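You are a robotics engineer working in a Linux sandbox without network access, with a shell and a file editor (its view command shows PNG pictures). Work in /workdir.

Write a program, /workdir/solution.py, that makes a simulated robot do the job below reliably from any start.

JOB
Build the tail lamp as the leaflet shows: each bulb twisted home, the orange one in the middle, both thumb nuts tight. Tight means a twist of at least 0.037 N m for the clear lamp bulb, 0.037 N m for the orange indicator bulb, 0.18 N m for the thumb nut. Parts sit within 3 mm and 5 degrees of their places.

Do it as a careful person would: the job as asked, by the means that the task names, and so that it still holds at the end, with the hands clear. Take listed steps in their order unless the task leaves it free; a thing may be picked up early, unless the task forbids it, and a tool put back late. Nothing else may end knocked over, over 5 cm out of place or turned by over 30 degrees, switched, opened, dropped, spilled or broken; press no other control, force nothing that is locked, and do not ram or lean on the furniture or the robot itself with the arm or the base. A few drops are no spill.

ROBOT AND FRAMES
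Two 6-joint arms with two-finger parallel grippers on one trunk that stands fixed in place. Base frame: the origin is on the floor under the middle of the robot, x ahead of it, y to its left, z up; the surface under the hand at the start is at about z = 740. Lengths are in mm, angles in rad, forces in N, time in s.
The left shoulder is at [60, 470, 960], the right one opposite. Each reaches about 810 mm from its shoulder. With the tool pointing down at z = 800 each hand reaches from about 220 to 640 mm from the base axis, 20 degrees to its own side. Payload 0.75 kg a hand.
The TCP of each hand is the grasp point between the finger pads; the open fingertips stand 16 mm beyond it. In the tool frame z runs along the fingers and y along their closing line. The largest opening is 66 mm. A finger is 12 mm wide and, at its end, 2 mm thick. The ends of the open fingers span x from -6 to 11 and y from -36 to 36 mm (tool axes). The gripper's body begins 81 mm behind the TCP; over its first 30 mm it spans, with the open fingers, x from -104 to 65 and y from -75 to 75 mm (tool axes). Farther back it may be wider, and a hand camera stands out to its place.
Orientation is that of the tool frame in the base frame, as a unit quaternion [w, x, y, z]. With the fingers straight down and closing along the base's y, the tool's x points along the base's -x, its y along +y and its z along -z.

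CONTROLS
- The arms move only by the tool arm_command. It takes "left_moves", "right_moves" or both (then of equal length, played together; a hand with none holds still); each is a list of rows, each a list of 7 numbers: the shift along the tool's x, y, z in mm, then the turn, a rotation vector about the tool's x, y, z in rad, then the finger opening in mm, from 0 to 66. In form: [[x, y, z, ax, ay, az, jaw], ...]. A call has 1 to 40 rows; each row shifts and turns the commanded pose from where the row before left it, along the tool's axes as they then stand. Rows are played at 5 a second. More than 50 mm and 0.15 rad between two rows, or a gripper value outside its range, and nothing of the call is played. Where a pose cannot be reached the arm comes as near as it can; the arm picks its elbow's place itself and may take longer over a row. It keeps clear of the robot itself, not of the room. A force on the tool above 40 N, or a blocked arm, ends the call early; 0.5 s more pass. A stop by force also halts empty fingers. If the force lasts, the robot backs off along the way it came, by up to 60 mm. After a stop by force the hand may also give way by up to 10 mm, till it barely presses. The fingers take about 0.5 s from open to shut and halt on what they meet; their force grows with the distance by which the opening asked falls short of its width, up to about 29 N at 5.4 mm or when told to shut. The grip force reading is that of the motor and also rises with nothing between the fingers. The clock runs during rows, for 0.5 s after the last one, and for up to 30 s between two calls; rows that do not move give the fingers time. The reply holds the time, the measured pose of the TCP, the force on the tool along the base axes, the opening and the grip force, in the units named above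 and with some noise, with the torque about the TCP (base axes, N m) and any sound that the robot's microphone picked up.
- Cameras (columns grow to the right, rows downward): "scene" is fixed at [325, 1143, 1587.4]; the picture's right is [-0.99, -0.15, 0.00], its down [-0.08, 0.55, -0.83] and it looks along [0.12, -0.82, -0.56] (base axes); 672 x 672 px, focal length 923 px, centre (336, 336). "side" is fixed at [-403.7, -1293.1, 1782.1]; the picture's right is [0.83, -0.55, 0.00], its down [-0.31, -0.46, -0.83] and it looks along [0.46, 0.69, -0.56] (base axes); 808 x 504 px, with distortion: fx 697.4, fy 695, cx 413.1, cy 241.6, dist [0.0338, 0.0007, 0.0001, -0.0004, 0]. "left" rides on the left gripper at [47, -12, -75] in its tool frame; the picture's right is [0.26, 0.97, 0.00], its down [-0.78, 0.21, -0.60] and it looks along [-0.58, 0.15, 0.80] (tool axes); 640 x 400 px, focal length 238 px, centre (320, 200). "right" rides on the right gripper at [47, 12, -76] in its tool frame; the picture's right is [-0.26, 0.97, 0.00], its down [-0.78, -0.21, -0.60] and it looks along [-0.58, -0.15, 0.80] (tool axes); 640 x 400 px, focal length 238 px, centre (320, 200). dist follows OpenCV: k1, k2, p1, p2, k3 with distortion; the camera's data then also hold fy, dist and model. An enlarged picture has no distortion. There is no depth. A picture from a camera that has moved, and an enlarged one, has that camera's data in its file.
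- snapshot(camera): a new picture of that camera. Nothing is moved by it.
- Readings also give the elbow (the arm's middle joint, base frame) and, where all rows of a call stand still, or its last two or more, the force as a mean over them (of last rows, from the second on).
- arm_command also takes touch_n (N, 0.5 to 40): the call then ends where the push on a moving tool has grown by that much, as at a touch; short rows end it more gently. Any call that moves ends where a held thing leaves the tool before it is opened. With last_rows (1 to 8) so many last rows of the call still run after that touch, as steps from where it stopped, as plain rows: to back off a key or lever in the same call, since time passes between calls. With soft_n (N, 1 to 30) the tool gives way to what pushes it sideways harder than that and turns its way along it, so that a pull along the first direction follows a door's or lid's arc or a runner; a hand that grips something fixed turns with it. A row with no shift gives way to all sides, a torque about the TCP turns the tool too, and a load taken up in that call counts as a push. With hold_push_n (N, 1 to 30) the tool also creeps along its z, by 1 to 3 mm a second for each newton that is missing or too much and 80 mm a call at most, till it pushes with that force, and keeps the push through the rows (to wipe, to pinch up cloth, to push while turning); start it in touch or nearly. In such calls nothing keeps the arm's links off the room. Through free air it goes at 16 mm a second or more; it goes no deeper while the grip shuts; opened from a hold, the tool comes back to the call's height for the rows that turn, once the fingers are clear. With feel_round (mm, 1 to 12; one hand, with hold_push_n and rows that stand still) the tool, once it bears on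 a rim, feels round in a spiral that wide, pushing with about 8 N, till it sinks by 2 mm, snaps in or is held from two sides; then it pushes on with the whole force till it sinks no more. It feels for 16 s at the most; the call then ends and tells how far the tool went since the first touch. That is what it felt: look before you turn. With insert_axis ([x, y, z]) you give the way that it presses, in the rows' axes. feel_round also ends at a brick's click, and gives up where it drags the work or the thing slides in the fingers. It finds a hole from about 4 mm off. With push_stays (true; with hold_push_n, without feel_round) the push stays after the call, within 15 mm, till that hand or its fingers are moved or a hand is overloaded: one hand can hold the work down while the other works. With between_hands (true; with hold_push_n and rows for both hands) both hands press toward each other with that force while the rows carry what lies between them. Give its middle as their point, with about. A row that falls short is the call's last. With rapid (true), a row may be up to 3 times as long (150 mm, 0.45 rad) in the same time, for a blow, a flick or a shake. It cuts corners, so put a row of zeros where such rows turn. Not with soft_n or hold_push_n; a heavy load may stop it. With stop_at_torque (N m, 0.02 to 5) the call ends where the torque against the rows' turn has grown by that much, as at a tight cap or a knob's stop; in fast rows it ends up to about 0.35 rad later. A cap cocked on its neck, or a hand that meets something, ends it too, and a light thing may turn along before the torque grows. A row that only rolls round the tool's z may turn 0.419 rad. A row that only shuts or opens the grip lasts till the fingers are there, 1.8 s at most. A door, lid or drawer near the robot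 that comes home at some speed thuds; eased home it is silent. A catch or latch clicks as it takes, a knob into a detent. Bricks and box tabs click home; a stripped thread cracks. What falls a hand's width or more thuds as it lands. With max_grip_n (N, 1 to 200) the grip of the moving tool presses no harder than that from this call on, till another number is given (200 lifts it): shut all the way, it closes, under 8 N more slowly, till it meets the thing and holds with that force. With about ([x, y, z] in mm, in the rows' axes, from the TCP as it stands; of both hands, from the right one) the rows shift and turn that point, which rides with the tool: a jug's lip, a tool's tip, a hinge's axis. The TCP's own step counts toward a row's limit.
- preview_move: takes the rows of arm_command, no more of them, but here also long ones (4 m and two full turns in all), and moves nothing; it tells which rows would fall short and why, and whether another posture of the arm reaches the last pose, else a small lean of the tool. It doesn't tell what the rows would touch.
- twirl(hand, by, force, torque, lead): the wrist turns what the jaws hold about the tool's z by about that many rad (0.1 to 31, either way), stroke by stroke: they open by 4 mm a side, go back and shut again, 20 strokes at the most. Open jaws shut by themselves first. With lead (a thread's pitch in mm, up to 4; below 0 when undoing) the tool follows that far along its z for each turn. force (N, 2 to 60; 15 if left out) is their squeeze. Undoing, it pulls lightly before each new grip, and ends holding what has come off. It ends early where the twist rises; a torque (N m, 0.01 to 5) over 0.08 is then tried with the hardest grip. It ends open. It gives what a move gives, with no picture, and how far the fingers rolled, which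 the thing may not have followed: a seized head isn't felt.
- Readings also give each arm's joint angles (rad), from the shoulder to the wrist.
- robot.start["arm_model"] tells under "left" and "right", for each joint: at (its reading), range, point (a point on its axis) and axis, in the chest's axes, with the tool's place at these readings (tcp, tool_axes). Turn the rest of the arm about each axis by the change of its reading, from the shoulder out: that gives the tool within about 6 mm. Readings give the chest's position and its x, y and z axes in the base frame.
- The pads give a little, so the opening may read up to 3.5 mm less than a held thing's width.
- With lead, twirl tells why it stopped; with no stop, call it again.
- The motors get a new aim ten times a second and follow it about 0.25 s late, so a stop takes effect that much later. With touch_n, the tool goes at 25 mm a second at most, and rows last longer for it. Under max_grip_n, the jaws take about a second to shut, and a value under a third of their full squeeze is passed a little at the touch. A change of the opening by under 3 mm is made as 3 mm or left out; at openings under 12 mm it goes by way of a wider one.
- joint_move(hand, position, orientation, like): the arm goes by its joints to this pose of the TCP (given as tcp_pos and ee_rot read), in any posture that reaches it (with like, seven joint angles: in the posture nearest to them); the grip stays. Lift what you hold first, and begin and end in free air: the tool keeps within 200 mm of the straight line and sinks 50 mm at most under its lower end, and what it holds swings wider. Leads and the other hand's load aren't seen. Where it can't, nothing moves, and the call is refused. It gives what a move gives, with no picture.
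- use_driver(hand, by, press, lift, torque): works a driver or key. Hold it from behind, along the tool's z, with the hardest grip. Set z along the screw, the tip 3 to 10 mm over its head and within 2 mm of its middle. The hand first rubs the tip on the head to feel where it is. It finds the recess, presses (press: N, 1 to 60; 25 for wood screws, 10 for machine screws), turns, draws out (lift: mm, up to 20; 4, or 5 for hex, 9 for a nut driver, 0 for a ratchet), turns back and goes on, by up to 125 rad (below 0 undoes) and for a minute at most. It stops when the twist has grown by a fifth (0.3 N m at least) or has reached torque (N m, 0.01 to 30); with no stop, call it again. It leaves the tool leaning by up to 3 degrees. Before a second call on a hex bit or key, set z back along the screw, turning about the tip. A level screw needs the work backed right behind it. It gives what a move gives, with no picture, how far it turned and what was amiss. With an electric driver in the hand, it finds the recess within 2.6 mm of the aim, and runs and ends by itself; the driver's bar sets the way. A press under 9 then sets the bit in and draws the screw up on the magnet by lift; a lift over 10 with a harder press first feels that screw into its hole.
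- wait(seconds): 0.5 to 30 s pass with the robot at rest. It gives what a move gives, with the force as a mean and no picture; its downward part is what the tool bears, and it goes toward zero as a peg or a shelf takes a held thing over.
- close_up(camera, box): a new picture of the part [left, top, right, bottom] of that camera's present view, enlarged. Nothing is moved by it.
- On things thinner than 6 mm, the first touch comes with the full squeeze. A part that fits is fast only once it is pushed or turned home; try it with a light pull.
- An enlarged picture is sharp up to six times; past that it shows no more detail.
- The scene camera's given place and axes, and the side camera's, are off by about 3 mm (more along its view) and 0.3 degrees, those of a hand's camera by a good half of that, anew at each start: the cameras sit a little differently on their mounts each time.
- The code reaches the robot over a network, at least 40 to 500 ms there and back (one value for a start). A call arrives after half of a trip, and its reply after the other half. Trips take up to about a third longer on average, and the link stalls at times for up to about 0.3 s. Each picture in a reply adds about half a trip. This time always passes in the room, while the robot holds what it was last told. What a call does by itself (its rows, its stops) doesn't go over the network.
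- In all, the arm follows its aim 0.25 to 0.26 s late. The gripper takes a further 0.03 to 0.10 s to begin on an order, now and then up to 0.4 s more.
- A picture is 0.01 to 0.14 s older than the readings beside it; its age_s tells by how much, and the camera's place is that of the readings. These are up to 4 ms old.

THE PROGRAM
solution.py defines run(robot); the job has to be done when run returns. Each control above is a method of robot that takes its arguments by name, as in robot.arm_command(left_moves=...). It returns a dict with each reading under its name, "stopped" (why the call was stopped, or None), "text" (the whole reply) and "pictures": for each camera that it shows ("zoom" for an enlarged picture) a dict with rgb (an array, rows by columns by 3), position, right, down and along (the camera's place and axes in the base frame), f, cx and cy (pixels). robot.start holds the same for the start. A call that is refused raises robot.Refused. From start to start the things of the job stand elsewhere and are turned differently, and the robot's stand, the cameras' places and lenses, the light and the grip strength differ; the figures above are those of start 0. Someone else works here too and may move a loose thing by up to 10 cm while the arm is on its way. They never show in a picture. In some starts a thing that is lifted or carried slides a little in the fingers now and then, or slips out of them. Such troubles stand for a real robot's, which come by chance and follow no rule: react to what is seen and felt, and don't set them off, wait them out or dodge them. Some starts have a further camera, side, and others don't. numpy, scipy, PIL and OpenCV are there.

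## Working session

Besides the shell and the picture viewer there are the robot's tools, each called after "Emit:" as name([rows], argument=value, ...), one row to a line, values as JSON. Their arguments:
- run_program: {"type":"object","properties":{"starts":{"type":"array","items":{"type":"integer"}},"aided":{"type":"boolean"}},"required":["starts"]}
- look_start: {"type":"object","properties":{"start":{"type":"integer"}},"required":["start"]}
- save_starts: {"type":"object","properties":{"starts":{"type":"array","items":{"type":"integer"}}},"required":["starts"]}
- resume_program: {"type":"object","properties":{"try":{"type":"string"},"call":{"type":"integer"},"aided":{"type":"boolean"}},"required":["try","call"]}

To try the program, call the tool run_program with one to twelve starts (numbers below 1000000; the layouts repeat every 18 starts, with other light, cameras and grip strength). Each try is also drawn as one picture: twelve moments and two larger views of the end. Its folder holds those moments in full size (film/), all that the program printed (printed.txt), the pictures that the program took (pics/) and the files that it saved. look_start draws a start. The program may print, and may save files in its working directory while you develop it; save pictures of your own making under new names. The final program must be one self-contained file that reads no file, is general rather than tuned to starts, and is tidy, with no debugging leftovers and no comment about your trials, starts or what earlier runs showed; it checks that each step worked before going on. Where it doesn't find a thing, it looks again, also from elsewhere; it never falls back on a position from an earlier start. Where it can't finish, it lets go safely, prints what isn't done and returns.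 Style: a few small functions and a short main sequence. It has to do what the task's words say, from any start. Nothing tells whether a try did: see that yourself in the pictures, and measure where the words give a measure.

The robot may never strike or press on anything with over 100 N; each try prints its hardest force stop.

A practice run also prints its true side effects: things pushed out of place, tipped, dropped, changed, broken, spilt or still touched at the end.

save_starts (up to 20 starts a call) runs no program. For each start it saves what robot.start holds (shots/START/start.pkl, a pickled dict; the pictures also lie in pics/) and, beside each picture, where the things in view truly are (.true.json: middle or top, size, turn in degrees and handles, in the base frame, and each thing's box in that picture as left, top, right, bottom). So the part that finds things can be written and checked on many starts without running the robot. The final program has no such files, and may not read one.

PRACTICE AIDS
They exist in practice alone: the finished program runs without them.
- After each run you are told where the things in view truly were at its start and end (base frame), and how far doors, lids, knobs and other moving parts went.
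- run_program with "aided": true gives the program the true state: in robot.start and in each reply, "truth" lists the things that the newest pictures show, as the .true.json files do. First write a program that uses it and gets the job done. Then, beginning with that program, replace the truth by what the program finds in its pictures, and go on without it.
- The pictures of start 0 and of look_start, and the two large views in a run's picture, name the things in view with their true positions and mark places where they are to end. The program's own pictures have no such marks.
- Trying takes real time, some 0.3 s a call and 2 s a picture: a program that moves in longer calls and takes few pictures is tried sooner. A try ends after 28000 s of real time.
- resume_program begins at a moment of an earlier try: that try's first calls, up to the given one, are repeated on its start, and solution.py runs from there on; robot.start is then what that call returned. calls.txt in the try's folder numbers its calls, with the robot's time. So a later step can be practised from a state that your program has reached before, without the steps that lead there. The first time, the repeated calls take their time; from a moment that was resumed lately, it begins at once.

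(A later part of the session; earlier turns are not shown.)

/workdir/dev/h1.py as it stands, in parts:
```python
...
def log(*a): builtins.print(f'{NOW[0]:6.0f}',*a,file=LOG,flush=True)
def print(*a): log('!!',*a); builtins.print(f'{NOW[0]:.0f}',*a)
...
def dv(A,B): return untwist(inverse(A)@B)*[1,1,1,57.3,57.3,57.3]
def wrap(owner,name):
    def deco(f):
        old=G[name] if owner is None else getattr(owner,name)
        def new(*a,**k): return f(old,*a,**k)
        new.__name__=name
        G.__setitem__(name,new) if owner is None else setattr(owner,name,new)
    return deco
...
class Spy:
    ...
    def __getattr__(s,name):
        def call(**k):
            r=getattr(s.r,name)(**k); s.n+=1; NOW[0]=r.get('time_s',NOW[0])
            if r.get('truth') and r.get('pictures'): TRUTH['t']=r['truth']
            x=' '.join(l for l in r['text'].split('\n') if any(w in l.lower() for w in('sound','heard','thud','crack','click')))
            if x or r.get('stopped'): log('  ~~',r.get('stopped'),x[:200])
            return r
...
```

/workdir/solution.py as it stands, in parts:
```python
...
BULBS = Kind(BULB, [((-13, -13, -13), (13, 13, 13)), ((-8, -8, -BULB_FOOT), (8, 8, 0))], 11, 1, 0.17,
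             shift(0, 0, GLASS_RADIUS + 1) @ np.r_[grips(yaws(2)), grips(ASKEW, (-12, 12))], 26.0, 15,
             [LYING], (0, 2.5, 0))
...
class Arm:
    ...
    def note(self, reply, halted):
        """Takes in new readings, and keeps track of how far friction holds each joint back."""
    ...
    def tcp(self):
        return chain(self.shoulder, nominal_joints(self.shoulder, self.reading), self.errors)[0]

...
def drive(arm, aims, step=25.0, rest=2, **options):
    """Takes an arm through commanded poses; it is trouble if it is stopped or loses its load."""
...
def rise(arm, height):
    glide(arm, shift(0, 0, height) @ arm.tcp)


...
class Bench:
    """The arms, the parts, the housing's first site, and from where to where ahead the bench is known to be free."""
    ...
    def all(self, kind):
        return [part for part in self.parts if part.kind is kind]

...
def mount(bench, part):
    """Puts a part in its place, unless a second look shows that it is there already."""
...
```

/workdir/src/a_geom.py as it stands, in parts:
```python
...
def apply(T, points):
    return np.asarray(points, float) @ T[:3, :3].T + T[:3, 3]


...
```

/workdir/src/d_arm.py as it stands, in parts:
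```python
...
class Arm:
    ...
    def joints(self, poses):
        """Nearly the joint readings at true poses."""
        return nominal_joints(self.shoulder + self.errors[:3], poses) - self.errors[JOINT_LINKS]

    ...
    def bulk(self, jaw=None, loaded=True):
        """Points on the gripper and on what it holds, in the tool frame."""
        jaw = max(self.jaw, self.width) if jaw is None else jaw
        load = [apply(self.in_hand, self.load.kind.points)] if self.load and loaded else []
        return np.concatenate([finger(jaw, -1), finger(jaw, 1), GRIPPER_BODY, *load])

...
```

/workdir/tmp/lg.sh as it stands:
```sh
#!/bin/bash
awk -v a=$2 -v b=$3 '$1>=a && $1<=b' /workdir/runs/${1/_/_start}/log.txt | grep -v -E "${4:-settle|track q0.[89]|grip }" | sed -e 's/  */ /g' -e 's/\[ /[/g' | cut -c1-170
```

```bash
cd /workdir; tmp/lg.sh 054_700127 330 1050 'zzz'
```

```text
 336 cand LENSES [271.3 499.7] 0.44/0.73 0.12/0.62 0.04/0.23 #6
 350 cand LENSES [518.3 387.5] 0.38/0.70 0.04/0.30 0.02/0.16 #7
 361 cand LENSES [234.8 465.2] 0.39/0.82 0.21/0.69 0.03/0.20 #8
 385 cand BULBS [449.5 -106.5] 0.48/0.77 0.17/0.42 0.10/0.33 #9
 394 cand BULBS [235.7 -241.1] 0.40/0.81 0.15/0.40 0.06/0.20 #10
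 407 cand BULBS [244.7 -146.2] 0.33/0.60 0.13/0.35 0.09/0.31 #11
 416 == 1 mount the clear bulb (call 162) 228MB
 421 cand BULBS [234.8 -241. ] 0.39/0.71 0.11/0.35 0.07/0.24 #12
 425 plan right q [0.4 0.7 2.3 1.3 0.8 0.5] lean 41.0 None
 436 pick clear bulb q0.71 n83 at [235.1 -240.8 753.3] d [-0.1 0.3 -0.2 -0.2 -0. 0. ] #13
 459 settle right 20x [-1.8 -2.2 -21.1 0.3 -0.6 -0.3] Fz 2.4
 459 !! mount the clear bulb: the right hand stays 21 mm off its aim
 477 track q0.98 n659 d [-0.3 0.1 0.1 0. 0.1 -0. ] #14
 491 cand BULBS [310.3 -225.9] 0.02/0.12 0.01/0.08 0.01/0.08 #15
 496 cand BULBS [373.5 -210.3] 0.06/0.24 0.06/0.22 0.05/0.18 #16
 498 cand BULBS [343.8 -120.7] 0.08/0.41 0.07/0.37 0.07/0.38 #17
 499 cand BULBS [205.7 -51.9] 0.02/0.12 0.01/0.11 0.00/0.00 #18
 501 cand BULBS [29.5 -330.9] 0.00/0.00 0.00/0.00 0.00/0.00 #19
 502 cand BULBS [87.2 -430.9] 0.00/0.00 0.00/0.00 0.00/0.00 #20
 503 cand BULBS [202.7 -430.9] 0.00/0.00 0.00/0.00 0.00/0.00 #21
 681 cand BULBS [235.3 -241.1] 0.33/0.68 0.10/0.32 0.05/0.18 #22
 688 plan right q [0.4 0.7 2.3 1.3 0.8 0.5] lean 41.0 None
 702 pick clear bulb q0.76 n89 at [235.1 -240.9 753.2] d [-0. -0.2 -0.2 -0.1 -0. 0. ] #23
 727 settle right 20x [-3.5 -1.8 -7.2 -0.6 -0.7 0.2] Fz 2.2
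 727 !! mount the clear bulb: the right hand stays 8 mm off its aim
 746 track q0.97 n625 d [0. 0. 0.6 -0. -0. 0. ] #24
 793 fallen clear bulb True q0.66 n117 at [234.2 -235.6 752.8] t80 #25
 793 confirm q0.74 n34 at [234.7 -235.8 753.9] t82 #26
 793 plan right q [0.5 0.6 2.2 0.9 0.8 1.1] lean 30.0 None
 800 pick clear bulb q0.77 n92 at [235.8 -241.5 754.7] d [0.1 -0.2 0.3 1.3 0.5 -0.2] #27
 825 settle right 13x [0.4 2.7 -1.2 0.9 -0.4 0.2] Fz 24.8
 826 grip right 24.8 13.9
 828 refit_load clear bulb q0.88 n86 at [245.4 -223. 777.4] d [-2.2 0.8 -5.6 -5.3 -4.7 -3.8] #28
 842 refit_load clear bulb q0.86 n84 at [485.5 54.2 1029.9] d [-1. 0.2 3.6 -0.3 -0.5 0.2] #29
 870 settle right 17x [-0.7 0.3 -2.9 -0.1 0.2 0.3] Fz 4.6
 902 settle right 20x [1.4 16.6 7.3 -0.3 -0. 0.2] Fz 3.4
 902 !! mount the clear bulb: the right hand stays 24 mm off its aim
 928 lower 12x [-300.4 361.9 -540.8 61.8 48.8 -54.4] Fz 0.6 q [0.9 1.1 1.1 0.5 1.3 0.7]
 930 ~~ None heard: crash
 932 ~~ stopped in row 2 (right hand): the force on the tool passed its limit at 40 N (the readings are from after the stop); the commanded pose is now the measured one 
 932 !! mount the clear bulb: stopped in row 2 (right hand): the force on the tool passed its limit at 40 N (the readings are from after the stop); the commanded pose is 
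 946 track q0.96 n621 d [2.7 -0.5 -0.1 -0. -0. 0.3] #30
 962 fallen clear bulb False q0.27 n46 at [564.7 -402.5 1292.9] t77 #31
 972 ~~ stopped in row 5 (right hand): the force on the tool passed its limit at 40 N (the readings are from after the stop); the commanded pose is now the measured one 
 972 !! mount the clear bulb: stopped in row 5 (right hand): the force on the tool passed its limit at 40 N (the readings are from after the stop); the commanded pose is 
 984 track q0.95 n616 d [0.1 -0. 0.2 -0. -0. -0. ] #32
 999 fallen clear bulb False q0.26 n22 at [564.1 -401.4 1296. ] t77 #33
 1013 ~~ stopped in row 2 (right hand): the force on the tool passed its limit at 40 N (the readings are from after the stop); the commanded pose is now the measured one 
 1013 !! mount the clear bulb: stopped in row 2 (right hand): the force on the tool passed its limit at 40 N (the readings are from after the stop); the commanded pose is
 1014 ~~ stopped in row 3 (right hand): the force on the tool passed its limit at 40 N (the readings are from after the stop); the commanded pose is now the measured one 
 1014 !! mount the clear bulb: stopped in row 3 (right hand): the force on the tool passed its limit at 40 N (the readings are from after the stop); the commanded pose is
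 1016 ~~ stopped in row 3 (right hand): the force on the tool passed its limit at 40 N (the readings are from after the stop); the commanded pose is now the measured one 
 1016 !! mount the clear bulb: stopped in row 3 (right hand): the force on the tool passed its limit at 40 N (the readings are from after the stop); the commanded pose is
 1017 ~~ stopped in row 3 (right hand): the force on the tool passed its limit at 40 N (the readings are from after the stop); the commanded pose is now the measured one 
 1017 !! mount the clear bulb: stopped in row 3 (right hand): the force on the tool passed its limit at 40 N (the readings are from after the stop); the commanded pose is
 1029 track q0.97 n627 d [-0.1 -0.2 -0.2 -0.1 -0. -0. ] #34
 1041 ~~ stopped in row 2 (right hand): the force on the tool passed its limit at 40 N (the readings are from after the stop); the commanded pose is now the measured one 
 1041 !! mount the clear bulb: stopped in row 2 (right hand): the force on the tool passed its limit at 40 N (the readings are from after the stop); the commanded pose is
 1042 == 15 withdraw (call 502) 228MB
 1043 !! Not done: mount the clear bulb
 1043 !! Not done: tighten the clear bulb
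 1043 !! Not done: mount the orange bulb
 1043 !! Not done: tighten the orange bulb
 1043 !! Not done: mount the clear bulb
 1043 !! Not done: tighten the clear bulb
 1043 !! Not done: mount the red lens
 1043 !! Not done: mount the orange lens
 1043 !! Not done: mount the clear lens
 1043 !! Not done: mount the bezel
 1043 !! Not done: mount the nut
 1043 !! Not done: tighten the nut
 1043 !! Not done: mount the nut
 1043 !! Not done: tighten the nut
```

View /workdir/runs/054_start700127/film.png

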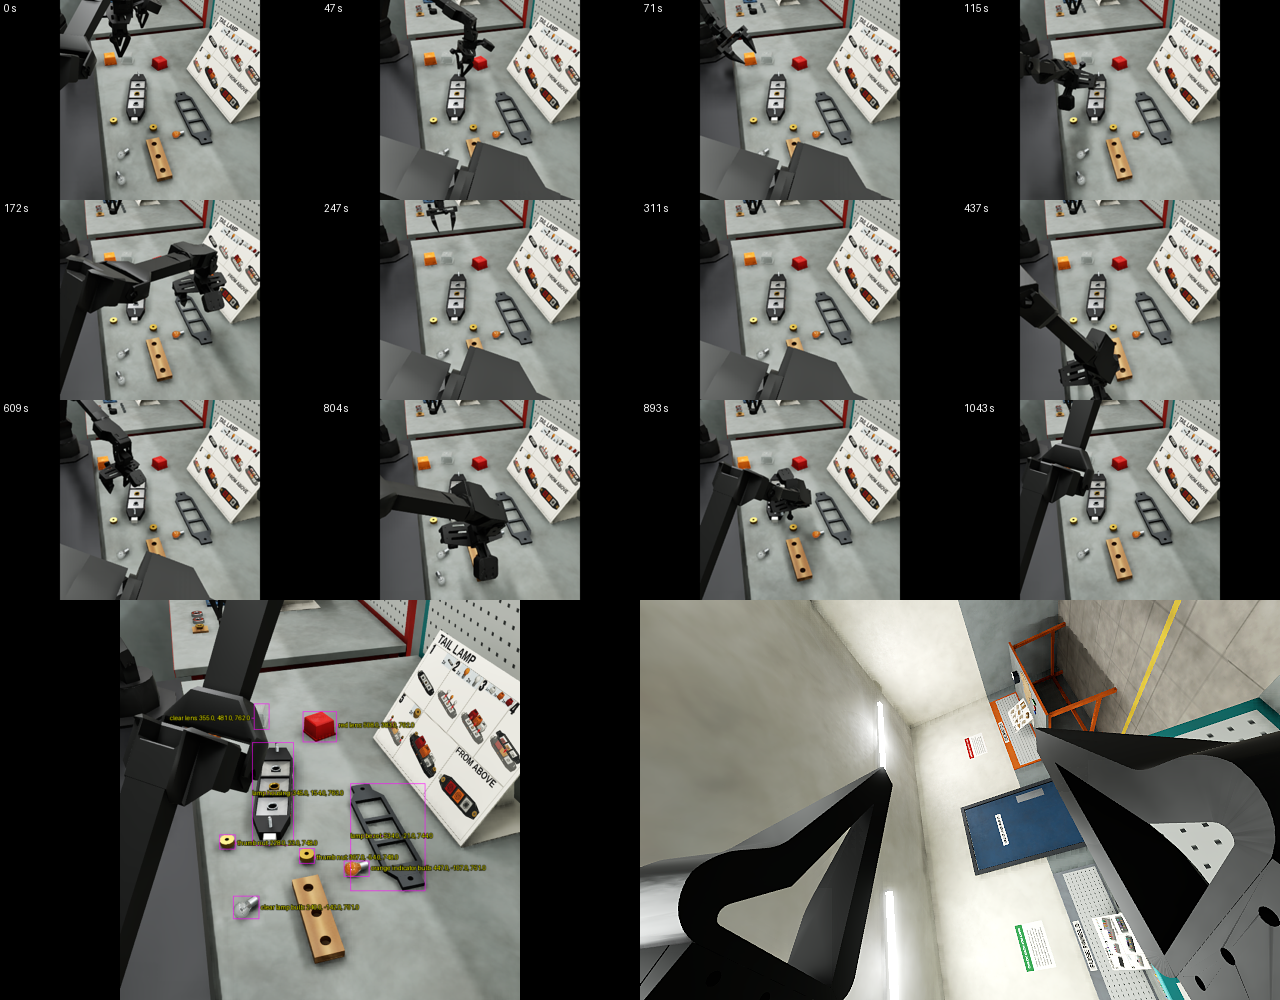

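```bash
cd /workdir && awk '$2>414 && $2<480' runs/054_start700127/calls.txt | head -60; cat dev/mk.sh; grep -l "fell short\|fall short\|falls short\|as near as" -r runs/*/printed.txt runs/*/log.txt | head
```

```text
160 414.4 s arm_command
161 414.6 s close_up
162 415.9 s wait
163 420.7 s arm_command
164 420.9 s close_up
165 425.2 s arm_command
166 425.4 s close_up
167 426.8 s arm_command
168 435.5 s arm_command
169 436.5 s arm_command
170 436.7 s close_up
171 438.3 s arm_command
172 439.5 s arm_command
173 441.4 s arm_command
174 442.3 s arm_command
175 443.2 s arm_command
176 444.1 s arm_command
177 444.9 s arm_command
178 445.8 s arm_command
179 446.7 s arm_command
180 447.6 s arm_command
181 448.5 s arm_command
182 449.4 s arm_command
183 450.3 s arm_command
184 451.1 s arm_command
185 452.0 s arm_command
186 452.9 s arm_command
187 453.8 s arm_command
188 454.6 s arm_command
189 455.5 s arm_command
190 456.4 s arm_command
191 457.2 s arm_command
192 458.1 s arm_command
193 459.0 s arm_command
194 461.9 s arm_command
195 467.0 s arm_command
196 473.3 s arm_command
197 473.5 s snapshot
198 473.8 s snapshot
199 477.4 s arm_command
200 477.5 s snapshot
201 477.8 s snapshot
202 479.3 s arm_command
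#!/bin/bash
cd /workdir; cat src/*.py > dev/lib.py; cp dev/lib.py solution.py
for f in "$@"; do
 if [[ $f == *.pkl ]]; then echo "STATE='$(base64 -w0 $f)'" >> solution.py; else cat $f >> solution.py; fi
done
python3 -m py_compile solution.py
runs/003_start0/printed.txt
runs/041_start7/printed.txt
```

```bash
cd /workdir && tmp/lg.sh 054_850626 0 200 zzz; awk '$2>70 && $2<115' runs/054_start850626/calls.txt; echo; tmp/lg.sh 054_655903 2950 3670 'settle|grip ' | tail -70
```

```text
 0 == 0 survey (call 0) 93MB
 12 cand HOUSINGS [658.5 -109.7] 0.31/0.55 0.27/0.57 0.22/0.55 #1
 12 cand HOUSINGS [507. -5.7] 0.75/0.95 0.31/0.59 0.29/0.58 #2
 98 ~~ stopped in row 21 (left hand): the force on the tool passed its limit at 40 N (the readings are from after the stop); the commanded pose is now the measured one 
 98 !! survey: stopped in row 21 (left hand): the force on the tool passed its limit at 40 N (the readings are from after the stop); the commanded pose is now the measure
 105 cand HOUSINGS [518.2 -8.2] 0.35/0.67 0.31/0.55 0.18/0.43 #3
 105 cand HOUSINGS [519.4 -15.1] 0.72/0.95 0.30/0.57 0.28/0.57 #4
 167 cal left 12 [-0. -0.1 -0.7 -0.9 -0. -0.6]
26 73.7 s arm_command
27 73.8 s snapshot
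28 78.4 s arm_command
29 78.5 s snapshot
30 80.6 s arm_command
31 84.2 s arm_command
32 84.3 s snapshot
33 86.4 s arm_command
34 90.2 s arm_command
35 90.2 s snapshot
36 93.2 s arm_command
37 97.9 s arm_command
38 99.7 s arm_command
39 104.9 s arm_command
40 105.0 s close_up
41 105.8 s close_up
42 112.9 s arm_command
43 113.0 s snapshot
44 114.3 s arm_command

 2960 stroke | 12(w26.6 g33.1) -9 [1.1 -2.1 3.8]
 2960 centred nut q0.93 n73 at [524.8 -39.7 774.2] d [1.6 0.4 -0.5 -0. -0. 0.1] #149
 2976 stroke | 14(w26.8 g33.1) -12 [1.4 1. 1.6]
 2976 centred nut q0.91 n74 at [523.2 -40.3 774.3] d [-1.6 -0.5 0.1 0. -0. -0.7] #150
 3016 stroke | 18(w27.1 g32.7) -8 [-1.3 -2. -3.2]
 3016 centred nut q0.89 n66 at [522.9 -40.1 773.9] d [-0.3 0.2 -0.5 -0. 0. 1.1] #151
 3032 stroke | 14(w27.4 g33.1) -14 [2.4 -0.6 3.9]
 3032 centred nut q0.86 n70 at [524.2 -39.6 773.9] d [1.3 0.5 0. 0. -0. 1. ] #152
 3054 stroke | 13(w26.7 g33.6) -13 [-1.3 -0.7 -1.6]
 3054 centred nut q0.85 n63 at [523.2 -40.1 773.6] d [-1. -0.5 -0.3 -0. 0. -0.8] #153
 3072 stroke | 19(w26.5 g33.0) -15 [-0.3 -1. -1.8]
 3072 centred nut q0.87 n69 at [524.4 -39.6 773.3] d [1.2 0.6 -0.3 -0. -0. -0.7] #154
 3093 stroke | 15(w26.4 g33.2) -13 [-0.2 1.2 -1.3]
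 3093 centred nut q0.91 n80 at [525.6 -39. 772.9] d [1.2 0.6 -0.4 -0. -0. 1.1] #155
 3108 stroke | 18(w26.6 g33.3) -12 [3.5 1.6 0.6]
 3108 centred nut q0.91 n76 at [522.5 -40.1 772.9] d [-3.1 -1.1 0. -0. -0. -1.3] #156
 3125 stroke | 14(w26.3 g33.5) -26 [7.1 -8.3 3.6]
 3125 centred nut q0.90 n70 at [524.6 -39. 772.3] d [2.1 1.1 -0.6 -0. 0. 0.1] #157
 3146 stroke | 13(w27.6 g33.0) -12 [1.9 -1.5 0.3]
 3146 centred nut q0.90 n68 at [524.5 -39.2 772.5] d [-0.1 -0.2 0.2 -0. 0. 1.1] #158
 3173 stroke | 15(w27.7 g33.5) -14 [1.5 1. 0.3]
 3173 centred nut q0.88 n70 at [523.2 -40.2 771.9] d [-1.4 -1. -0.6 0. 0. 0.1] #159
 3194 stroke | 21(w26.4 g33.6) -13 [-0.4 -0.4 -2.5]
 3194 centred nut q0.88 n70 at [524.4 -39.1 771.8] d [1.2 1.1 -0.1 -0. -0. -0.7] #160
 3212 stroke | 15(w26.7 g32.8) -11 [2.2 2. 0.4]
 3212 centred nut q0.88 n77 at [524.3 -38.9 771.5] d [-0. 0.2 -0.3 -0. 0. 0.8] #161
 3224 stroke | 12(w26.8 g33.1) -17 [4.4 -1.4 -8.1]
 3224 centred nut q0.87 n66 at [523.4 -40. 771.5] d [-0.9 -1.1 -0. 0. -0. -0.6] #162
 3240 stroke | 16(w26.6 g32.4) -12 [1. -3.2 2.9]
 3240 centred nut q0.89 n67 at [525. -39.4 771.4] d [1.6 0.6 -0.1 0. -0. -0.1] #163
 3261 stroke | 12(w26.6 g33.5) -9 [2.6 1.8 1.1]
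 3261 centred nut q0.89 n76 at [523. -39.6 771.2] d [-2. -0.2 -0.2 0. -0. -0.6] #164
 3280 stroke | 15(w26.7 g33.4) -14 [1.1 -0.3 2.5]
 3280 centred nut q0.92 n76 at [525.1 -38.5 771. ] d [2.1 1.1 -0.2 -0. 0. 1.4] #165
 3320 stroke | 14(w26.4 g33.0) -15 [6.9 1.8 -2.8]
 3320 centred nut q0.88 n72 at [518.2 -41.9 770.4] d [-7. -3.3 -0.6 0. -0. -0.7] #166
 3337 stroke | 13(w26.6 g33.3) -10 [0.1 -2.2 4.3]
 3337 centred nut q0.89 n68 at [520.6 -40.4 770. ] d [2.4 1.5 -0.4 -0. 0. -0.3] #167
 3355 stroke | 15(w26.6 g32.8) -23 [8. -7.7 5.3]
 3355 centred nut q0.88 n70 at [524.3 -39.3 769.7] d [3.7 1.1 -0.3 -0. 0. 2.4] #168
 3395 stroke | 35(w25.3 g32.8) -13 [-2.1 -2.8 -4.8]
 3395 centred nut q0.78 n57 at [529.4 -36.9 769.4] d [5.2 2.3 -0.3 -0. 0. -2.3] #169
 3418 ~~ stopped in row 1 (right hand): the force on the tool passed its limit at 40 N (the readings are from after the stop); the commanded pose is now the measured one 
 3418 stroke | [0.3 2. -6.6]
 3418 !! tighten the nut: stopped in row 1 (right hand): the force on the tool passed its limit at 40 N (the readings are from after the stop); the commanded pose is now 
 3445 track q0.82 n109 d [-1.9 4.7 0. -0. 0. 1.8] #170
 3445 range right [0.7 1.3 0.4 0. 1.2 -2. ] 0.9 lean 12.0
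 3472 centred nut q0.90 n63 at [530.9 -37.3 769.9] d [-0.8 -0.8 -0.2 -0.2 -0. 76.4] #171
 3522 centred nut q0.84 n65 at [530.9 -37.6 769.9] d [0. -0.3 0. 0. 0. 0.5] #172
 3533 ~~ stopped in row 9 (right hand): the held thing left the tool; the commanded pose is now the measured one 
 3533 stroke 14 13 10 10 12 -11 | [-13.3 14.8 0.3]
 3533 !! tighten the nut: stopped in row 9 (right hand): the held thing left the tool; the commanded pose is now the measured one
 3564 track q0.83 n141 d [-2.9 4. 0.4 0. -0.1 0.8] #173
 3564 !! tighten the nut: the right hand cannot hold the lamp
 3573 track q0.69 n105 d [-0.1 0.4 -0.1 0. 0. -0.1] #174
 3573 !! tighten the nut: the right hand cannot hold the lamp
 3594 track q0.82 n167 d [-0.2 -0.4 0.1 0. -0. 0.1] #175
 3594 !! tighten the nut: the right hand cannot hold the lamp
 3611 track q0.82 n173 d [0.6 -0. 0.1 0. 0. 0. ] #176
 3611 !! tighten the nut: the right hand cannot hold the lamp
 3620 track q0.81 n131 d [-0.1 0.5 -0.1 0. 0.1 0.1] #177
 3620 !! tighten the nut: the right hand cannot hold the lamp
 3633 track q0.83 n163 d [-0.6 -0.5 -0.4 0. 0. -0.1] #178
 3633 !! tighten the nut: the right hand cannot hold the lamp
 3647 track q0.86 n171 d [-0. 0.1 0.2 0. 0. 0. ] #179
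 3647 !! tighten the nut: the right hand cannot hold the lamp
 3656 track q0.87 n172 d [0.4 0.2 -0.3 -0. -0. 0. ] #180
 3656 !! tighten the nut: the right hand cannot hold the lamp
 3658 == 15 withdraw (call 1896) 225MB
 3666 !! Not done: tighten the nut
```

```bash
cd /workdir && cp solution.py tmp/sol_054.py && cat > dev/x20.py <<'E'

def run(robot):
    bench=Bench(robot); arm=bench.arms[1]; on=[0]
    @wrap(Arm,'note')
    def _(old,self,reply,halted):
        old(self,reply,halted)
        lines=[l for l in reply['text'].split('\n') if not l.startswith(('left_','right_','chest','time_s'))]
        log('    aim-reading',dv(self.reading,self.aim),'z',round(self.tcp[2,3],1),'|',' / '.join(lines)[:420], sorted(k for k in reply if not k.startswith(('left_','right_'))) if not on[0] else ''); on[0]=1
    try: mount(bench,bench.all(BULBS)[0])
    except Trouble as t: print(t)
    log('rise'); rise(arm,60); drive(arm,[]); drive(arm,[])
    log('joint_move to here')
    q=Rotation.from_matrix(arm.reading[:3,:3]).as_quat()
    r=bench.robot.joint_move(hand='right',position=list(map(float,arm.reading[:3,3])),orientation=[float(q[3]),*map(float,q[:3])])
    arm.note(r,True); drive(arm,[]); rise(arm,30); rise(arm,30)
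E
dev/mk.sh runs/054_start700127/step1.pkl dev/h1.py dev/x20.py; grep -h "fell short\|fall short\|falls short\|as near as" runs/003_start0/printed.txt runs/041_start7/printed.txt | cut -c1-400 | head -8
```

```text
{'stopped': None, 'text': 'right hand would fall short: row 1 (row 1: the arm is stretched; short by 305.0 mm and 0.0 rad; no clear posture reaches the last pose from here)', 'right hand would fall short': 'row 1 (row 1: the arm is stretched; short by 305.0 mm and 0.0 rad; no clear posture reaches the last pose from here)', 'truth': [{'name': 'lamp housing', 'centre': [505.0, 3.0, 763.0], 'size': 
right hand would fall short: row 16, 17, 18, 19, 20, 21, 22, 23, 24, 25, 26, 27, 28, 29, 30, 31 (row 16: the arm would meet the robot's body; short by 8.0 mm and 0.0 rad; no clear posture reaches the last pose from here)
['stopped', 'text', 'right hand would fall short', 'truth', 'pictures']
right hand would fall short: row 1, 2, 3, 4, 5, 6, 7, 8, 9, 10, 11, 12, 13, 14, 15, 16, 17, 18, 19, 20, 21, 22, 23, 24, 25, 26, 27, 28, 29, 30, 31 (row 1: joint 6 at its end (1 is at the shoulder); short by 97.0 mm and 0.541 rad; no clear posture reaches the last pose from here; it does with the tool turned by [-0.087, 0.244, -0.035] rad about the base axes)
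['stopped', 'text', 'right hand would fall short', 'truth', 'pictures']
right hand would fall short: row 13, 14, 15, 16, 17, 18, 19, 20, 21, 22, 23, 24, 25, 26, 27, 28, 29, 30, 31 (row 13: the arm would meet the robot's body; short by 4.0 mm and 0.0 rad; no clear posture reaches the last pose from here)
['stopped', 'text', 'right hand would fall short', 'truth', 'pictures']
right hand would fall short: row 15, 16, 17, 18, 19, 20, 21, 22, 23, 24, 25, 26, 27, 28, 29, 30, 31 (row 15: the arm would meet the robot's body; short by 7.0 mm and 0.0 rad; no clear posture reaches the last pose from here; it does with the tool turned by [-0.279, 0.087, -0.436] rad about the base axes)
```

Emit:
resume_program(try="054_start700127", call=162)

```text
start 700127: the program ran to its end; ended at 472 s after 39 calls; force stops 0; side effects: none; picture: runs/055_start700127/film.png
truly, at the start (base frame, mm): lamp housing middle [344.0, 152.0, 763.0], turned 76.0 degrees; red lens middle [508.0, 383.0, 762.0], turned 19.0 degrees; orange lens middle [263.0, 496.0, 762.0], turned 0.0 degrees; clear lens middle [355.0, 481.0, 762.0], turned -108.0 degrees; lamp bezel middle [534.0, -21.0, 744.0], turned 89.0 degrees; clear lamp bulb middle [240.0, -142.0, 751.0], turned 78.0 degrees; orange indicator bulb middle [447.0, -107.0, 751.0], turned -27.0 degrees; clear lamp bulb middle [219.0, -233.0, 751.0], turned 145.0 degrees; thumb nut middle [367.0, -54.0, 748.0], turned -22.0 degrees; thumb nut middle [228.0, 23.0, 748.0], turned 31.0 degrees; bulb block middle [350.0, -190.0, 748.0], turned -90.0 degrees; leaflet middle [743.0, 113.0, 873.0], turned -86.0 degrees
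truly, at the end (base frame, mm): lamp housing middle [344.0, 152.0, 763.0], turned 76.0 degrees; red lens middle [508.0, 383.0, 762.0], turned 19.0 degrees; orange lens middle [226.0, 461.0, 762.0], turned 1.0 degrees; clear lens middle [355.0, 481.0, 762.0], turned -108.0 degrees; lamp bezel middle [534.0, -21.0, 744.0], turned 89.0 degrees; clear lamp bulb middle [240.0, -142.0, 751.0], turned 78.0 degrees; orange indicator bulb middle [447.0, -107.0, 751.0], turned -27.0 degrees; clear lamp bulb middle [219.0, -233.0, 751.0], turned 145.0 degrees; thumb nut middle [367.0, -54.0, 748.0], turned -22.0 degrees; thumb nut middle [228.0, 23.0, 748.0], turned 31.0 degrees; bulb block middle [350.0, -190.0, 748.0], turned -90.0 degrees
461 the right hand stays 19 mm off its aim
```

```bash
cd /workdir && sed -e 's/  */ /g' runs/055_start700127/log.txt | cut -c1-520
```

```text
 418 aim-reading [-1.5 2.1 -4.1 -0.8 -0.5 0.1] z 995.9 | left joints allow a turn about the tool's z of: [2.967, -2.967] ['chest axes', 'chest position', "left joints allow a turn about the tool's z of", 'pictures', 'stopped', 'text', 'time_s']
 422 aim-reading [ 3.2 -0.4 5.1 0.3 1.2 0.1] z 833.2 | right joints allow a turn about the tool's z of: [3.142, -2.793] 
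 422 cand BULBS [ 235. -241.2] 0.37/0.73 0.10/0.30 0.07/0.22 #1
 427 aim-reading [ 5.8 -0.2 1.5 -0.4 0.5 0.8] z 838.9 | right joints allow a turn about the tool's z of: [4.712, -1.222] 
 427 plan right q [0.4 0.7 2.3 1.3 0.8 0.5] lean 41.0 None
 429 aim-reading [ 2.9 0.2 -2.4 0.2 0.7 0.8] z 849.3 | right joints allow a turn about the tool's z of: [4.712, -1.222] 
 437 aim-reading [-5.6 -2.9 1.5 0.7 -1. 0.6] z 821.7 | right joints allow a turn about the tool's z of: [2.269, -3.665] 
 438 aim-reading [-5.4 -2.8 1.3 0.6 -0.9 0.5] z 821.4 | right joints allow a turn about the tool's z of: [2.269, -3.665] 
 438 pick clear bulb q0.71 n83 at [ 234.9 -241.2 753.3] d [-0. -0. -0.1 -0.2 -0. 0. ] #2
 440 aim-reading [-4.1 4.5 -2.4 -0. -0.8 1. ] z 819.7 | right joints allow a turn about the tool's z of: [2.094, -3.84] 
 441 aim-reading [-4. 4. -2.6 -0.2 -0.8 0.4] z 822.1 | right joints allow a turn about the tool's z of: [2.094, -3.84] 
 444 aim-reading [-16.3 -6. 14.7 1. -0.5 0.4] z 778.8 | right hand out of reach, approached as far as the arm can: row 7 (row 7: the arm would meet the robot's body; short by 8.0 mm and 0.0 rad) / right joints allow a turn about the tool's z of: [0.698, -3.665] 
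 444 aim-reading [-20.4 -10.7 17.2 1.3 -0.6 0.7] z 778.4 | right hand out of reach, approached as far as the arm can: row 1 (row 1: the arm would meet the robot's body; short by 7.0 mm and 0.0 rad) / right joints allow a turn about the tool's z of: [0.698, -3.665] 
 445 aim-reading [-24.4 -15.7 20.2 1.5 -0.6 0.9] z 778.5 | right hand out of reach, approached as far as the arm can: row 1 (row 1: the arm would meet the robot's body; short by 8.0 mm and 0.0 rad) / right joints allow a turn about the tool's z of: [0.698, -3.665] 
 446 aim-reading [-28.4 -20.7 23.2 1.8 -0.7 1.2] z 778.5 | right hand out of reach, approached as far as the arm can: row 1 (row 1: the arm would meet the robot's body; short by 7.0 mm and 0.0 rad) / right joints allow a turn about the tool's z of: [0.698, -3.665] 
 447 aim-reading [-32.2 -25.7 25.6 2.1 -1.1 1.4] z 778.0 | right hand out of reach, approached as far as the arm can: row 1 (row 1: the arm would meet the robot's body; short by 7.0 mm and 0.0 rad) / right joints allow a turn about the tool's z of: [0.698, -3.665] 
 448 aim-reading [-36.1 -30.6 28.1 2.4 -1.3 1.5] z 778.0 | right hand out of reach, approached as far as the arm can: row 1 (row 1: the arm would meet the robot's body; short by 8.0 mm and 0.0 rad) / right joints allow a turn about the tool's z of: [0.698, -3.665] 
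 449 aim-reading [-40. -35.6 30.7 2.6 -1.5 1.7] z 778.0 | right hand out of reach, approached as far as the arm can: row 1 (row 1: the arm would meet the robot's body; short by 7.0 mm and 0.0 rad) / right joints allow a turn about the tool's z of: [0.698, -3.665] 
 450 aim-reading [-44. -40.6 33.1 2.9 -1.8 1.9] z 778.0 | right hand out of reach, approached as far as the arm can: row 1 (row 1: the arm would meet the robot's body; short by 7.0 mm and 0.0 rad) / right joints allow a turn about the tool's z of: [0.698, -3.665] 
 450 aim-reading [-47.9 -45.8 35.4 3.1 -2.2 2.1] z 777.9 | right hand out of reach, approached as far as the arm can: row 1 (row 1: the arm would meet the robot's body; short by 7.0 mm and 0.017 rad) / right joints allow a turn about the tool's z of: [0.698, -3.665] 
 451 aim-reading [-51.9 -50.7 37.8 3.5 -2.5 2.3] z 778.1 | right hand out of reach, approached as far as the arm can: row 1 (row 1: the arm would meet the robot's body; short by 7.0 mm and 0.017 rad) / right joints allow a turn about the tool's z of: [0.698, -3.665] 
 452 aim-reading [-55.9 -55.8 39.9 3.8 -2.9 2.5] z 778.1 | right hand out of reach, approached as far as the arm can: row 1 (row 1: the arm would meet the robot's body; short by 7.0 mm and 0.017 rad) / right joints allow a turn about the tool's z of: [0.698, -3.665] 
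 453 aim-reading [-59.9 -60.8 42.1 3.9 -3.4 2.7] z 778.1 | right hand out of reach, approached as far as the arm can: row 1 (row 1: the arm would meet the robot's body; short by 7.0 mm and 0.017 rad) / right joints allow a turn about the tool's z of: [0.698, -3.665] 
 454 aim-reading [-63.9 -66. 43.7 4.2 -3.9 2.9] z 778.0 | right hand out of reach, approached as far as the arm can: row 1 (row 1: the arm would meet the robot's body; short by 7.0 mm and 0.017 rad) / right joints allow a turn about the tool's z of: [0.698, -3.665] 
 455 aim-reading [-67.9 -71.3 45.3 4.4 -4.4 3.2] z 778.0 | right hand out of reach, approached as far as the arm can: row 1 (row 1: the arm would meet the robot's body; short by 7.0 mm and 0.017 rad) / right joints allow a turn about the tool's z of: [0.698, -3.665] 
 456 aim-reading [-72. -76.6 46.7 4.7 -5. 3.4] z 778.0 | right hand out of reach, approached as far as the arm can: row 1 (row 1: the arm would meet the robot's body; short by 7.0 mm and 0.017 rad) / right joints allow a turn about the tool's z of: [0.698, -3.665] 
 457 aim-reading [-76.2 -82. 48. 5.1 -5.6 3.5] z 778.0 | right hand out of reach, approached as far as the arm can: row 1 (row 1: the arm would meet the robot's body; short by 7.0 mm and 0.017 rad) / right joints allow a turn about the tool's z of: [0.698, -3.665] 
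 458 aim-reading [-80.2 -87.5 49.1 5.5 -6.1 3.6] z 778.0 | right hand out of reach, approached as far as the arm can: row 1 (row 1: the arm would meet the robot's body; short by 7.0 mm and 0.017 rad) / right joints allow a turn about the tool's z of: [0.698, -3.665] 
 458 aim-reading [-84. -93.1 50.1 6. -6.7 3.6] z 777.9 | right hand out of reach, approached as far as the arm can: row 1 (row 1: the arm would meet the robot's body; short by 7.0 mm and 0.017 rad) / right joints allow a turn about the tool's z of: [0.698, -3.665] 
 459 aim-reading [-87.9 -98.8 51.1 6.4 -7.3 3.7] z 777.9 | right hand out of reach, approached as far as the arm can: row 1 (row 1: the arm would meet the robot's body; short by 7.0 mm and 0.017 rad) / right joints allow a turn about the tool's z of: [0.698, -3.665] 
 460 aim-reading [ -91.7 -104.5 52. 6.9 -8. 3.8] z 777.9 | right hand out of reach, approached as far as the arm can: row 1 (row 1: the arm would meet the robot's body; short by 7.0 mm and 0.017 rad) / right joints allow a turn about the tool's z of: [0.698, -3.665] 
 461 aim-reading [ -95.5 -110.3 52.7 7.4 -8.6 3.8] z 777.9 | right hand out of reach, approached as far as the arm can: row 1 (row 1: the arm would meet the robot's body; short by 7.0 mm and 0.017 rad) / right joints allow a turn about the tool's z of: [0.698, -3.665] 
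 461 settle right 20x [ -3.6 -2.3 -19. -0. -0.2 -0. ] Fz 2.2
 461 !! the right hand stays 19 mm off its aim
 461 rise
 464 aim-reading [-93. -99.4 44.9 5.4 -8.4 3.7] z 833.2 | right joints allow a turn about the tool's z of: [2.269, -3.665] 
 465 aim-reading [-93. -99.8 44.8 5.5 -8.5 3.7] z 833.3 | right joints allow a turn about the tool's z of: [2.269, -3.665] 
 466 aim-reading [ -93. -100.5 44.9 5.6 -8.4 3.7] z 833.4 | right joints allow a turn about the tool's z of: [2.269, -3.665] 
 466 joint_move to here
 467 aim-reading [0. 0. 0. 0. 0. 0.] z 832.4 | 
 468 aim-reading [ 0.2 0.1 -0.1 -0.1 -0. -0.1] z 832.2 | right joints allow a turn about the tool's z of: [2.269, -3.665] 
 470 aim-reading [ 4.3 2.5 -3.2 -0.4 0.2 -0.6] z 856.5 | right joints allow a turn about the tool's z of: [2.094, -3.84] 
 472 aim-reading [ 6.4 4.5 -4.9 -1.2 0.4 -1.3] z 883.3 | right joints allow a turn about the tool's z of: [1.92, -4.014] 
```

```bash
cd /workdir; cat > dev/x21.py <<'E'

def run(robot):
    builtins.print(robot.start['text'])
    for c in('scene','side','left'):
        try: cv2.imwrite(f'my_{c}.png',robot.snapshot(camera=c)['pictures'][c]['rgb'][:,:,::-1])
        except Exception as e: builtins.print(e)
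E
dev/mk.sh dev/h1.py dev/x21.py
```

```text
(no output)
```

Emit:
resume_program(try="054_start850626", call=37)

```text
start 850626: the program ran to its end; ended at 98 s after 3 calls; force stops 1, the hardest at 40 N; side effects: none; picture: runs/056_start850626/film.png
truly, at the start (base frame, mm): lamp housing middle [505.0, 3.0, 763.0], turned -87.0 degrees; red lens middle [448.0, 238.0, 762.0], turned -97.0 degrees; orange lens middle [442.0, 394.0, 762.0], turned -88.0 degrees; clear lens middle [382.0, 74.0, 762.0], turned 47.0 degrees; lamp bezel middle [665.0, -129.0, 744.0], turned -92.0 degrees; clear lamp bulb middle [393.0, -409.0, 751.0], turned 45.0 degrees; orange indicator bulb middle [639.0, -369.0, 751.0], turned 174.0 degrees; clear lamp bulb middle [418.0, -257.0, 751.0], turned -84.0 degrees; thumb nut middle [362.0, -151.0, 748.0], turned -166.0 degrees; thumb nut middle [377.0, -499.0, 748.0], turned 7.0 degrees; bulb block middle [500.0, -340.0, 748.0], turned -90.0 degrees
truly, at the end (base frame, mm): lamp housing middle [519.0, -5.0, 763.0], turned -92.0 degrees; red lens middle [420.0, 235.0, 762.0], turned -80.0 degrees; orange lens middle [433.0, 415.0, 762.0], turned -79.0 degrees; clear lens middle [382.0, 74.0, 762.0], turned 47.0 degrees; lamp bezel middle [665.0, -129.0, 744.0], turned -92.0 degrees; clear lamp bulb middle [393.0, -409.0, 751.0], turned 45.0 degrees; orange indicator bulb middle [639.0, -369.0, 751.0], turned 174.0 degrees; clear lamp bulb middle [418.0, -257.0, 751.0], turned -84.0 degrees; thumb nut middle [362.0, -151.0, 748.0], turned -166.0 degrees; thumb nut middle [377.0, -499.0, 748.0], turned 7.0 degrees; bulb block middle [500.0, -340.0, 748.0], turned -90.0 degrees
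time_s: 97.9
left_tcp_pos: [471.9, 110.0, 792.9]
left_ee_rot: [0.001, 0.332, 0.831, -0.447]
left_force: [3.5, -1.2, -2.7]
left_moment: [0.09, -0.18, -0.04]
left_width: 64.4
left_grip_force: 0.1
left_joint angles: [0.422, 0.929, 0.0, 1.285, 1.049, 1.173, -0.902]
left_elbow: [311.9, 357.0, 1092.0]
right_tcp_pos: [328.8, -597.8, 998.5]
right_ee_rot: [0.001, 0.2, 0.98, 0.01]
right_force: [0.8, -0.4, -0.3]
right_moment: [-0.04, 0.02, -0.04]
right_width: 66.0
right_grip_force: 0.0
right_joint angles: [-0.457, -0.176, 0.0, 1.974, 0.019, 1.347, -0.059]
right_elbow: [65.0, -473.1, 1266.0]
left joints allow a turn about the tool's z of: [2.094, -3.84]
chest position: [-0.2, 0.1, 960.0]
chest axes: [[1.0, 0.0, 0.0001], [0.0, 1.0, 0.0], [-0.0001, 0.0, 1.0]]
stops so far: 1, the hardest at 40 N
stopped in row 21 (left hand): the force on the tool passed its limit at 40 N (the readings are from after the stop); the commanded pose is now the measured one
```

```bash
cd /workdir && python3 - <<'E'
s=open('dev/h1.py').read()
s=s.replace("for w in('sound','heard','thud','crack','click')","for w in('sound','heard','thud','crack','click','out of reach')")
s=s.replace("x[:200])","x[:260].replace('out of reach, approached as far as the arm can','OOR'))")
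open('dev/h1.py','w').write(s)
E
cat > dev/x22.py <<'E'

LAST=0
@wrap(None,'travel')
def _(old,bench,arm,goal,*a):
    try: old(bench,arm,goal,*a)
    finally: log('  travel',arm.side,'goal',goal[:3,3],'at',arm.tcp[:3,3],'aim-read',(arm.aim-arm.reading)[:3,3],'low',apply(arm.tcp,arm.bulk())[:,2].min().round(),'q',arm.joints(arm.tcp),'real',arm.reply[arm.side+'_joint angles'])
    if NOW[0]>130: raise SystemExit
E
dev/mk.sh dev/h1.py dev/x22.py
```

```text
(no output)
```

Emit:
resume_program(try="054_start850626", call=0)

```text
refused: call: 1 to 1289 in that try
```

Emit:
run_program(starts=[850626], aided=true)

```text
start 850626: the program ran to its end; ended at 136 s after 50 calls; force stops 1, the hardest at 40 N; side effects: none; picture: runs/057_start850626/film.png
truly, at the start (base frame, mm): lamp housing middle [505.0, 3.0, 763.0], turned -87.0 degrees; red lens middle [448.0, 238.0, 762.0], turned -97.0 degrees; orange lens middle [442.0, 394.0, 762.0], turned -88.0 degrees; clear lens middle [382.0, 74.0, 762.0], turned 47.0 degrees; lamp bezel middle [665.0, -129.0, 744.0], turned -92.0 degrees; clear lamp bulb middle [393.0, -409.0, 751.0], turned 45.0 degrees; orange indicator bulb middle [639.0, -369.0, 751.0], turned 174.0 degrees; clear lamp bulb middle [418.0, -257.0, 751.0], turned -84.0 degrees; thumb nut middle [362.0, -151.0, 748.0], turned -166.0 degrees; thumb nut middle [377.0, -499.0, 748.0], turned 7.0 degrees; bulb block middle [500.0, -340.0, 748.0], turned -90.0 degrees
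truly, at the end (base frame, mm): lamp housing middle [505.0, 3.0, 763.0], turned -87.0 degrees; red lens middle [448.0, 238.0, 762.0], turned -97.0 degrees; orange lens middle [437.0, 407.0, 762.0], turned -79.0 degrees; clear lens middle [382.0, 74.0, 762.0], turned 47.0 degrees; lamp bezel middle [665.0, -129.0, 744.0], turned -92.0 degrees; clear lamp bulb middle [393.0, -409.0, 751.0], turned 45.0 degrees; orange indicator bulb middle [639.0, -369.0, 751.0], turned 174.0 degrees; clear lamp bulb middle [418.0, -257.0, 751.0], turned -84.0 degrees; thumb nut middle [362.0, -151.0, 748.0], turned -166.0 degrees; thumb nut middle [377.0, -499.0, 748.0], turned 7.0 degrees; bulb block middle [500.0, -340.0, 748.0], turned -90.0 degrees
130 survey: stopped in row 4 (right hand): the force on the tool passed its limit at 40 N (the readings are from after the stop); the commanded pose is now the measured one
```

```bash
cd /workdir && sed -e 's/  */ /g' runs/057_start850626/log.txt | cut -c1-330
```

```text
 0 == 0 survey (call 0) 93MB
 7 travel left goal [ 330. 600. 1000.] at [327.3 596. 993.3] aim-read [2.7 4. 6.7] low 976.0 q [ 0.5 0. 1.8 -0. 1.3 0.1] real [-0.457, -0.169, 0.0, 1.986, 0.024, 1.344, -0.066]
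 12 travel right goal [ 330. -600. 1000.] at [ 330.1 -597.1 998.9] aim-read [-0.1 -2.9 1.1] low 982.0 q [-0.5 0. 1.8 0. 1.3 -0.1] real [-0.45, -0.173, 0.0, 1.969, 0.016, 1.351, -0.052]
 12 cand HOUSINGS [ 659.1 -111. ] 0.31/0.55 0.25/0.56 0.22/0.55 #1
 12 cand HOUSINGS [507.1 -5.6] 0.75/0.95 0.31/0.59 0.29/0.57 #2
 22 travel left goal [455.1 69.3 988.6] at [454.5 73.7 989.5] aim-read [ 0.6 -4.4 -0.9] low 972.0 q [-0.8 0.6 1.1 -0.1 0.9 -2.8] real [0.761, 0.391, 0.0, 1.346, 0.096, 0.916, 2.824]
 26 travel left goal [499.5 23. 864.3] at [497.8 20.7 876. ] aim-read [ 1.7 2.3 -3.4] low 858.0 q [-0.8 1.2 0.4 -0.1 1.4 -2.3] real [0.759, 1.002, 0.0, 0.578, 0.117, 1.361, 2.306]
 30 ~~ None left hand OOR: row 6 (row 6: the arm is stretched; short by 6.0 mm and 0.052 rad)
 30 travel left goal [409.4 -37.9 865.4] at [453.5 -8.1 895.9] aim-read [-43.9 -30.6 -8.4] low 869.0 q [-1. 1.3 0.1 0.3 1.6 -2.2] real [0.984, 1.119, 0.0, 0.29, -0.323, 1.613, 2.238]
 36 travel left goal [439.6 96.2 913.9] at [448.3 132.4 874.7] aim-read [ -7.5 -35.3 38.7] low 847.0 q [-0.6 0.6 1.8 -1.4 0.4 -1.9] real [0.557, 0.375, 0.0, 1.957, 1.393, 0.436, 1.887]
 44 travel left goal [327.5 15.3 926.9] at [375.6 38.6 946.2] aim-read [-47.6 -23.8 -18.1] low 914.0 q [-1. 0.6 1.4 0.3 0.8 -2. ] real [1.031, 0.36, 0.0, 1.552, -0.346, 0.808, 2.032]
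 49 travel left goal [514.9 141.3 957.3] at [515.9 198.7 883.4] aim-read [ 0.8 -56.3 73.3] low 819.0 q [-0.2 0.9 1.3 -1.2 1.2 -1. ] real [0.204, 0.682, 0.0, 1.529, 1.222, 1.206, 0.972]
 58 travel left goal [468.9 25.2 856.7] at [485.8 60.3 847.7] aim-read [-15.8 -35.1 27.2] low 816.0 q [-0.7 0.9 1.2 -0.4 0.7 -0.2] real [0.682, 0.672, 0.0, 1.375, 0.417, 0.691, 0.223]
 64 travel left goal [435.4 160.3 926.9] at [428.4 189.7 875.2] aim-read [ 9. -28.4 51.1] low 836.0 q [-0.3 0.6 1.9 -1.4 0.8 1. ] real [0.339, 0.368, 0.0, 2.07, 1.449, 0.813, -0.984]
 74 travel left goal [366.8 -26.5 961.1] at [435. 20.1 979.7] aim-read [-68.4 -47. -17.6] low 956.0 q [-1. 1. 0.4 0.3 1.6 1.3] real [0.974, 0.824, 0.0, 0.574, -0.281, 1.611, -1.333]
 78 travel left goal [478.5 59.9 888.8] at [486.2 97.4 845.4] aim-read [ -6.1 -37.3 43.7] low 810.0 q [-0.5 0.8 1.3 -0.8 0.7 2.7] real [0.541, 0.644, 0.0, 1.508, 0.845, 0.742, -2.74]
 84 travel left goal [546.2 104. 918.4] at [541.4 157.6 840.7] aim-read [ 7.1 -53.1 77.7] low 805.0 q [-0.3 1.1 0.9 -1. 1.3 2.8] real [0.291, 0.922, 0.0, 1.124, 1.009, 1.279, -2.847]
 90 ~~ None left hand OOR: row 18 (row 18: joint 6 at its end (1 is at the shoulder); short by 11.0 mm and 0.14 rad)
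 90 travel left goal [383.8 74.5 957.3] at [421.1 117.4 928.5] aim-read [-36.6 -43.4 29.3] low 906.0 q [-0.7 0.4 1.6 -0.2 0.5 3.1] real [0.745, 0.236, 0.0, 1.838, 0.162, 0.48, -3.056]
 90 cal left 12 [ 0.3 0. -0.8 -0.9 -0.1 -0.6]
 92 ~~ None left hand OOR: row 2 (row 2: joint 6 at its end (1 is at the shoulder); short by 8.0 mm and 0.07 rad)
 96 travel left goal [ 330. 600. 1000.] at [ 482.7 49.7 1023.1] aim-read [-154.5 549.9 -21.9] low 989.0 q [-0.8 0.6 1.1 0.1 0.8 1.4] real [0.813, 0.421, 0.0, 1.241, -0.115, 0.841, -1.363]
 109 travel right goal [384.4 -84.6 958.7] at [386.1 -90.6 957.4] aim-read [-1.7 6. 1.3] low 932.0 q [ 1. 0.4 1.7 -0.6 0.4 -2.7] real [0.962, 0.161, 0.0, 1.909, -0.649, 0.428, -2.73]
 114 travel right goal [ 563.9 -144.2 955.4] at [ 564.3 -144.8 956.3] aim-read [-0.4 0.6 -0.9] low 923.0 q [ 0.4 1.1 0.5 0.5 1.5 -2.7] real [0.407, 0.864, 0.0, 0.67, 0.539, 1.478, -2.704]
 118 travel right goal [ 479.4 -121.3 975.8] at [ 481.7 -121.5 967.7] aim-read [-2.4 0.2 8.1] low 938.0 q [ 0.6 0.6 1.2 0.3 0.9 -2.6] real [0.625, 0.379, 0.0, 1.443, 0.255, 0.864, -2.604]
 121 ~~ None right hand OOR: row 9 (row 9: the arm would meet the other arm; short by 6.0 mm and 0.035 rad)
 121 travel right goal [366.5 15.3 962.1] at [416.4 -45. 963.7] aim-read [-51.2 61.9 -1.1] low 944.0 q [ 1. 0.8 0.9 -0.3 1.3 -1.9] real [0.99, 0.569, 0.0, 1.103, -0.323, 1.255, -1.85]
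 128 travel right goal [ 433.8 -170.6 927.3] at [ 517.2 -204.7 886.9] aim-read [-83.2 32. 42.7] low 850.0 q [ 0.3 0.9 1. 0.8 1.4 -0.8] real [0.265, 0.742, 0.0, 1.218, 0.778, 1.372, -0.761]
 130 ~~ stopped in row 4 (right hand): the force on the tool passed its limit at 40 N (the readings are from after the stop); the commanded pose is now the measured one right hand OOR: row 3 (row 3: joint 2 at its end (1 is at the shoulder); short by 24.0 mm and 0.122 rad)
 130 travel right goal [463.6 -93.2 986.3] at [ 556. -210. 892.1] aim-read [0. 0. 0.] low 854.0 q [ 0.2 1.4 0.2 0.8 1.9 -0.5] real [0.239, 1.178, 0.0, 0.393, 0.808, 1.866, -0.513]
 130 !! survey: stopped in row 4 (right hand): the force on the tool passed its limit at 40 N (the readings are from after the stop); the commanded pose is now the measured one
 136 travel right goal [ 330. -600. 1000.] at [ 331.8 -600.5 994.8] aim-read [-1.7 0.5 5.3] low 977.0 q [-0.5 0. 1.8 0. 1.3 -0.1] real [-0.476, -0.187, 0.0, 1.998, 0.019, 1.293, -0.124]
```

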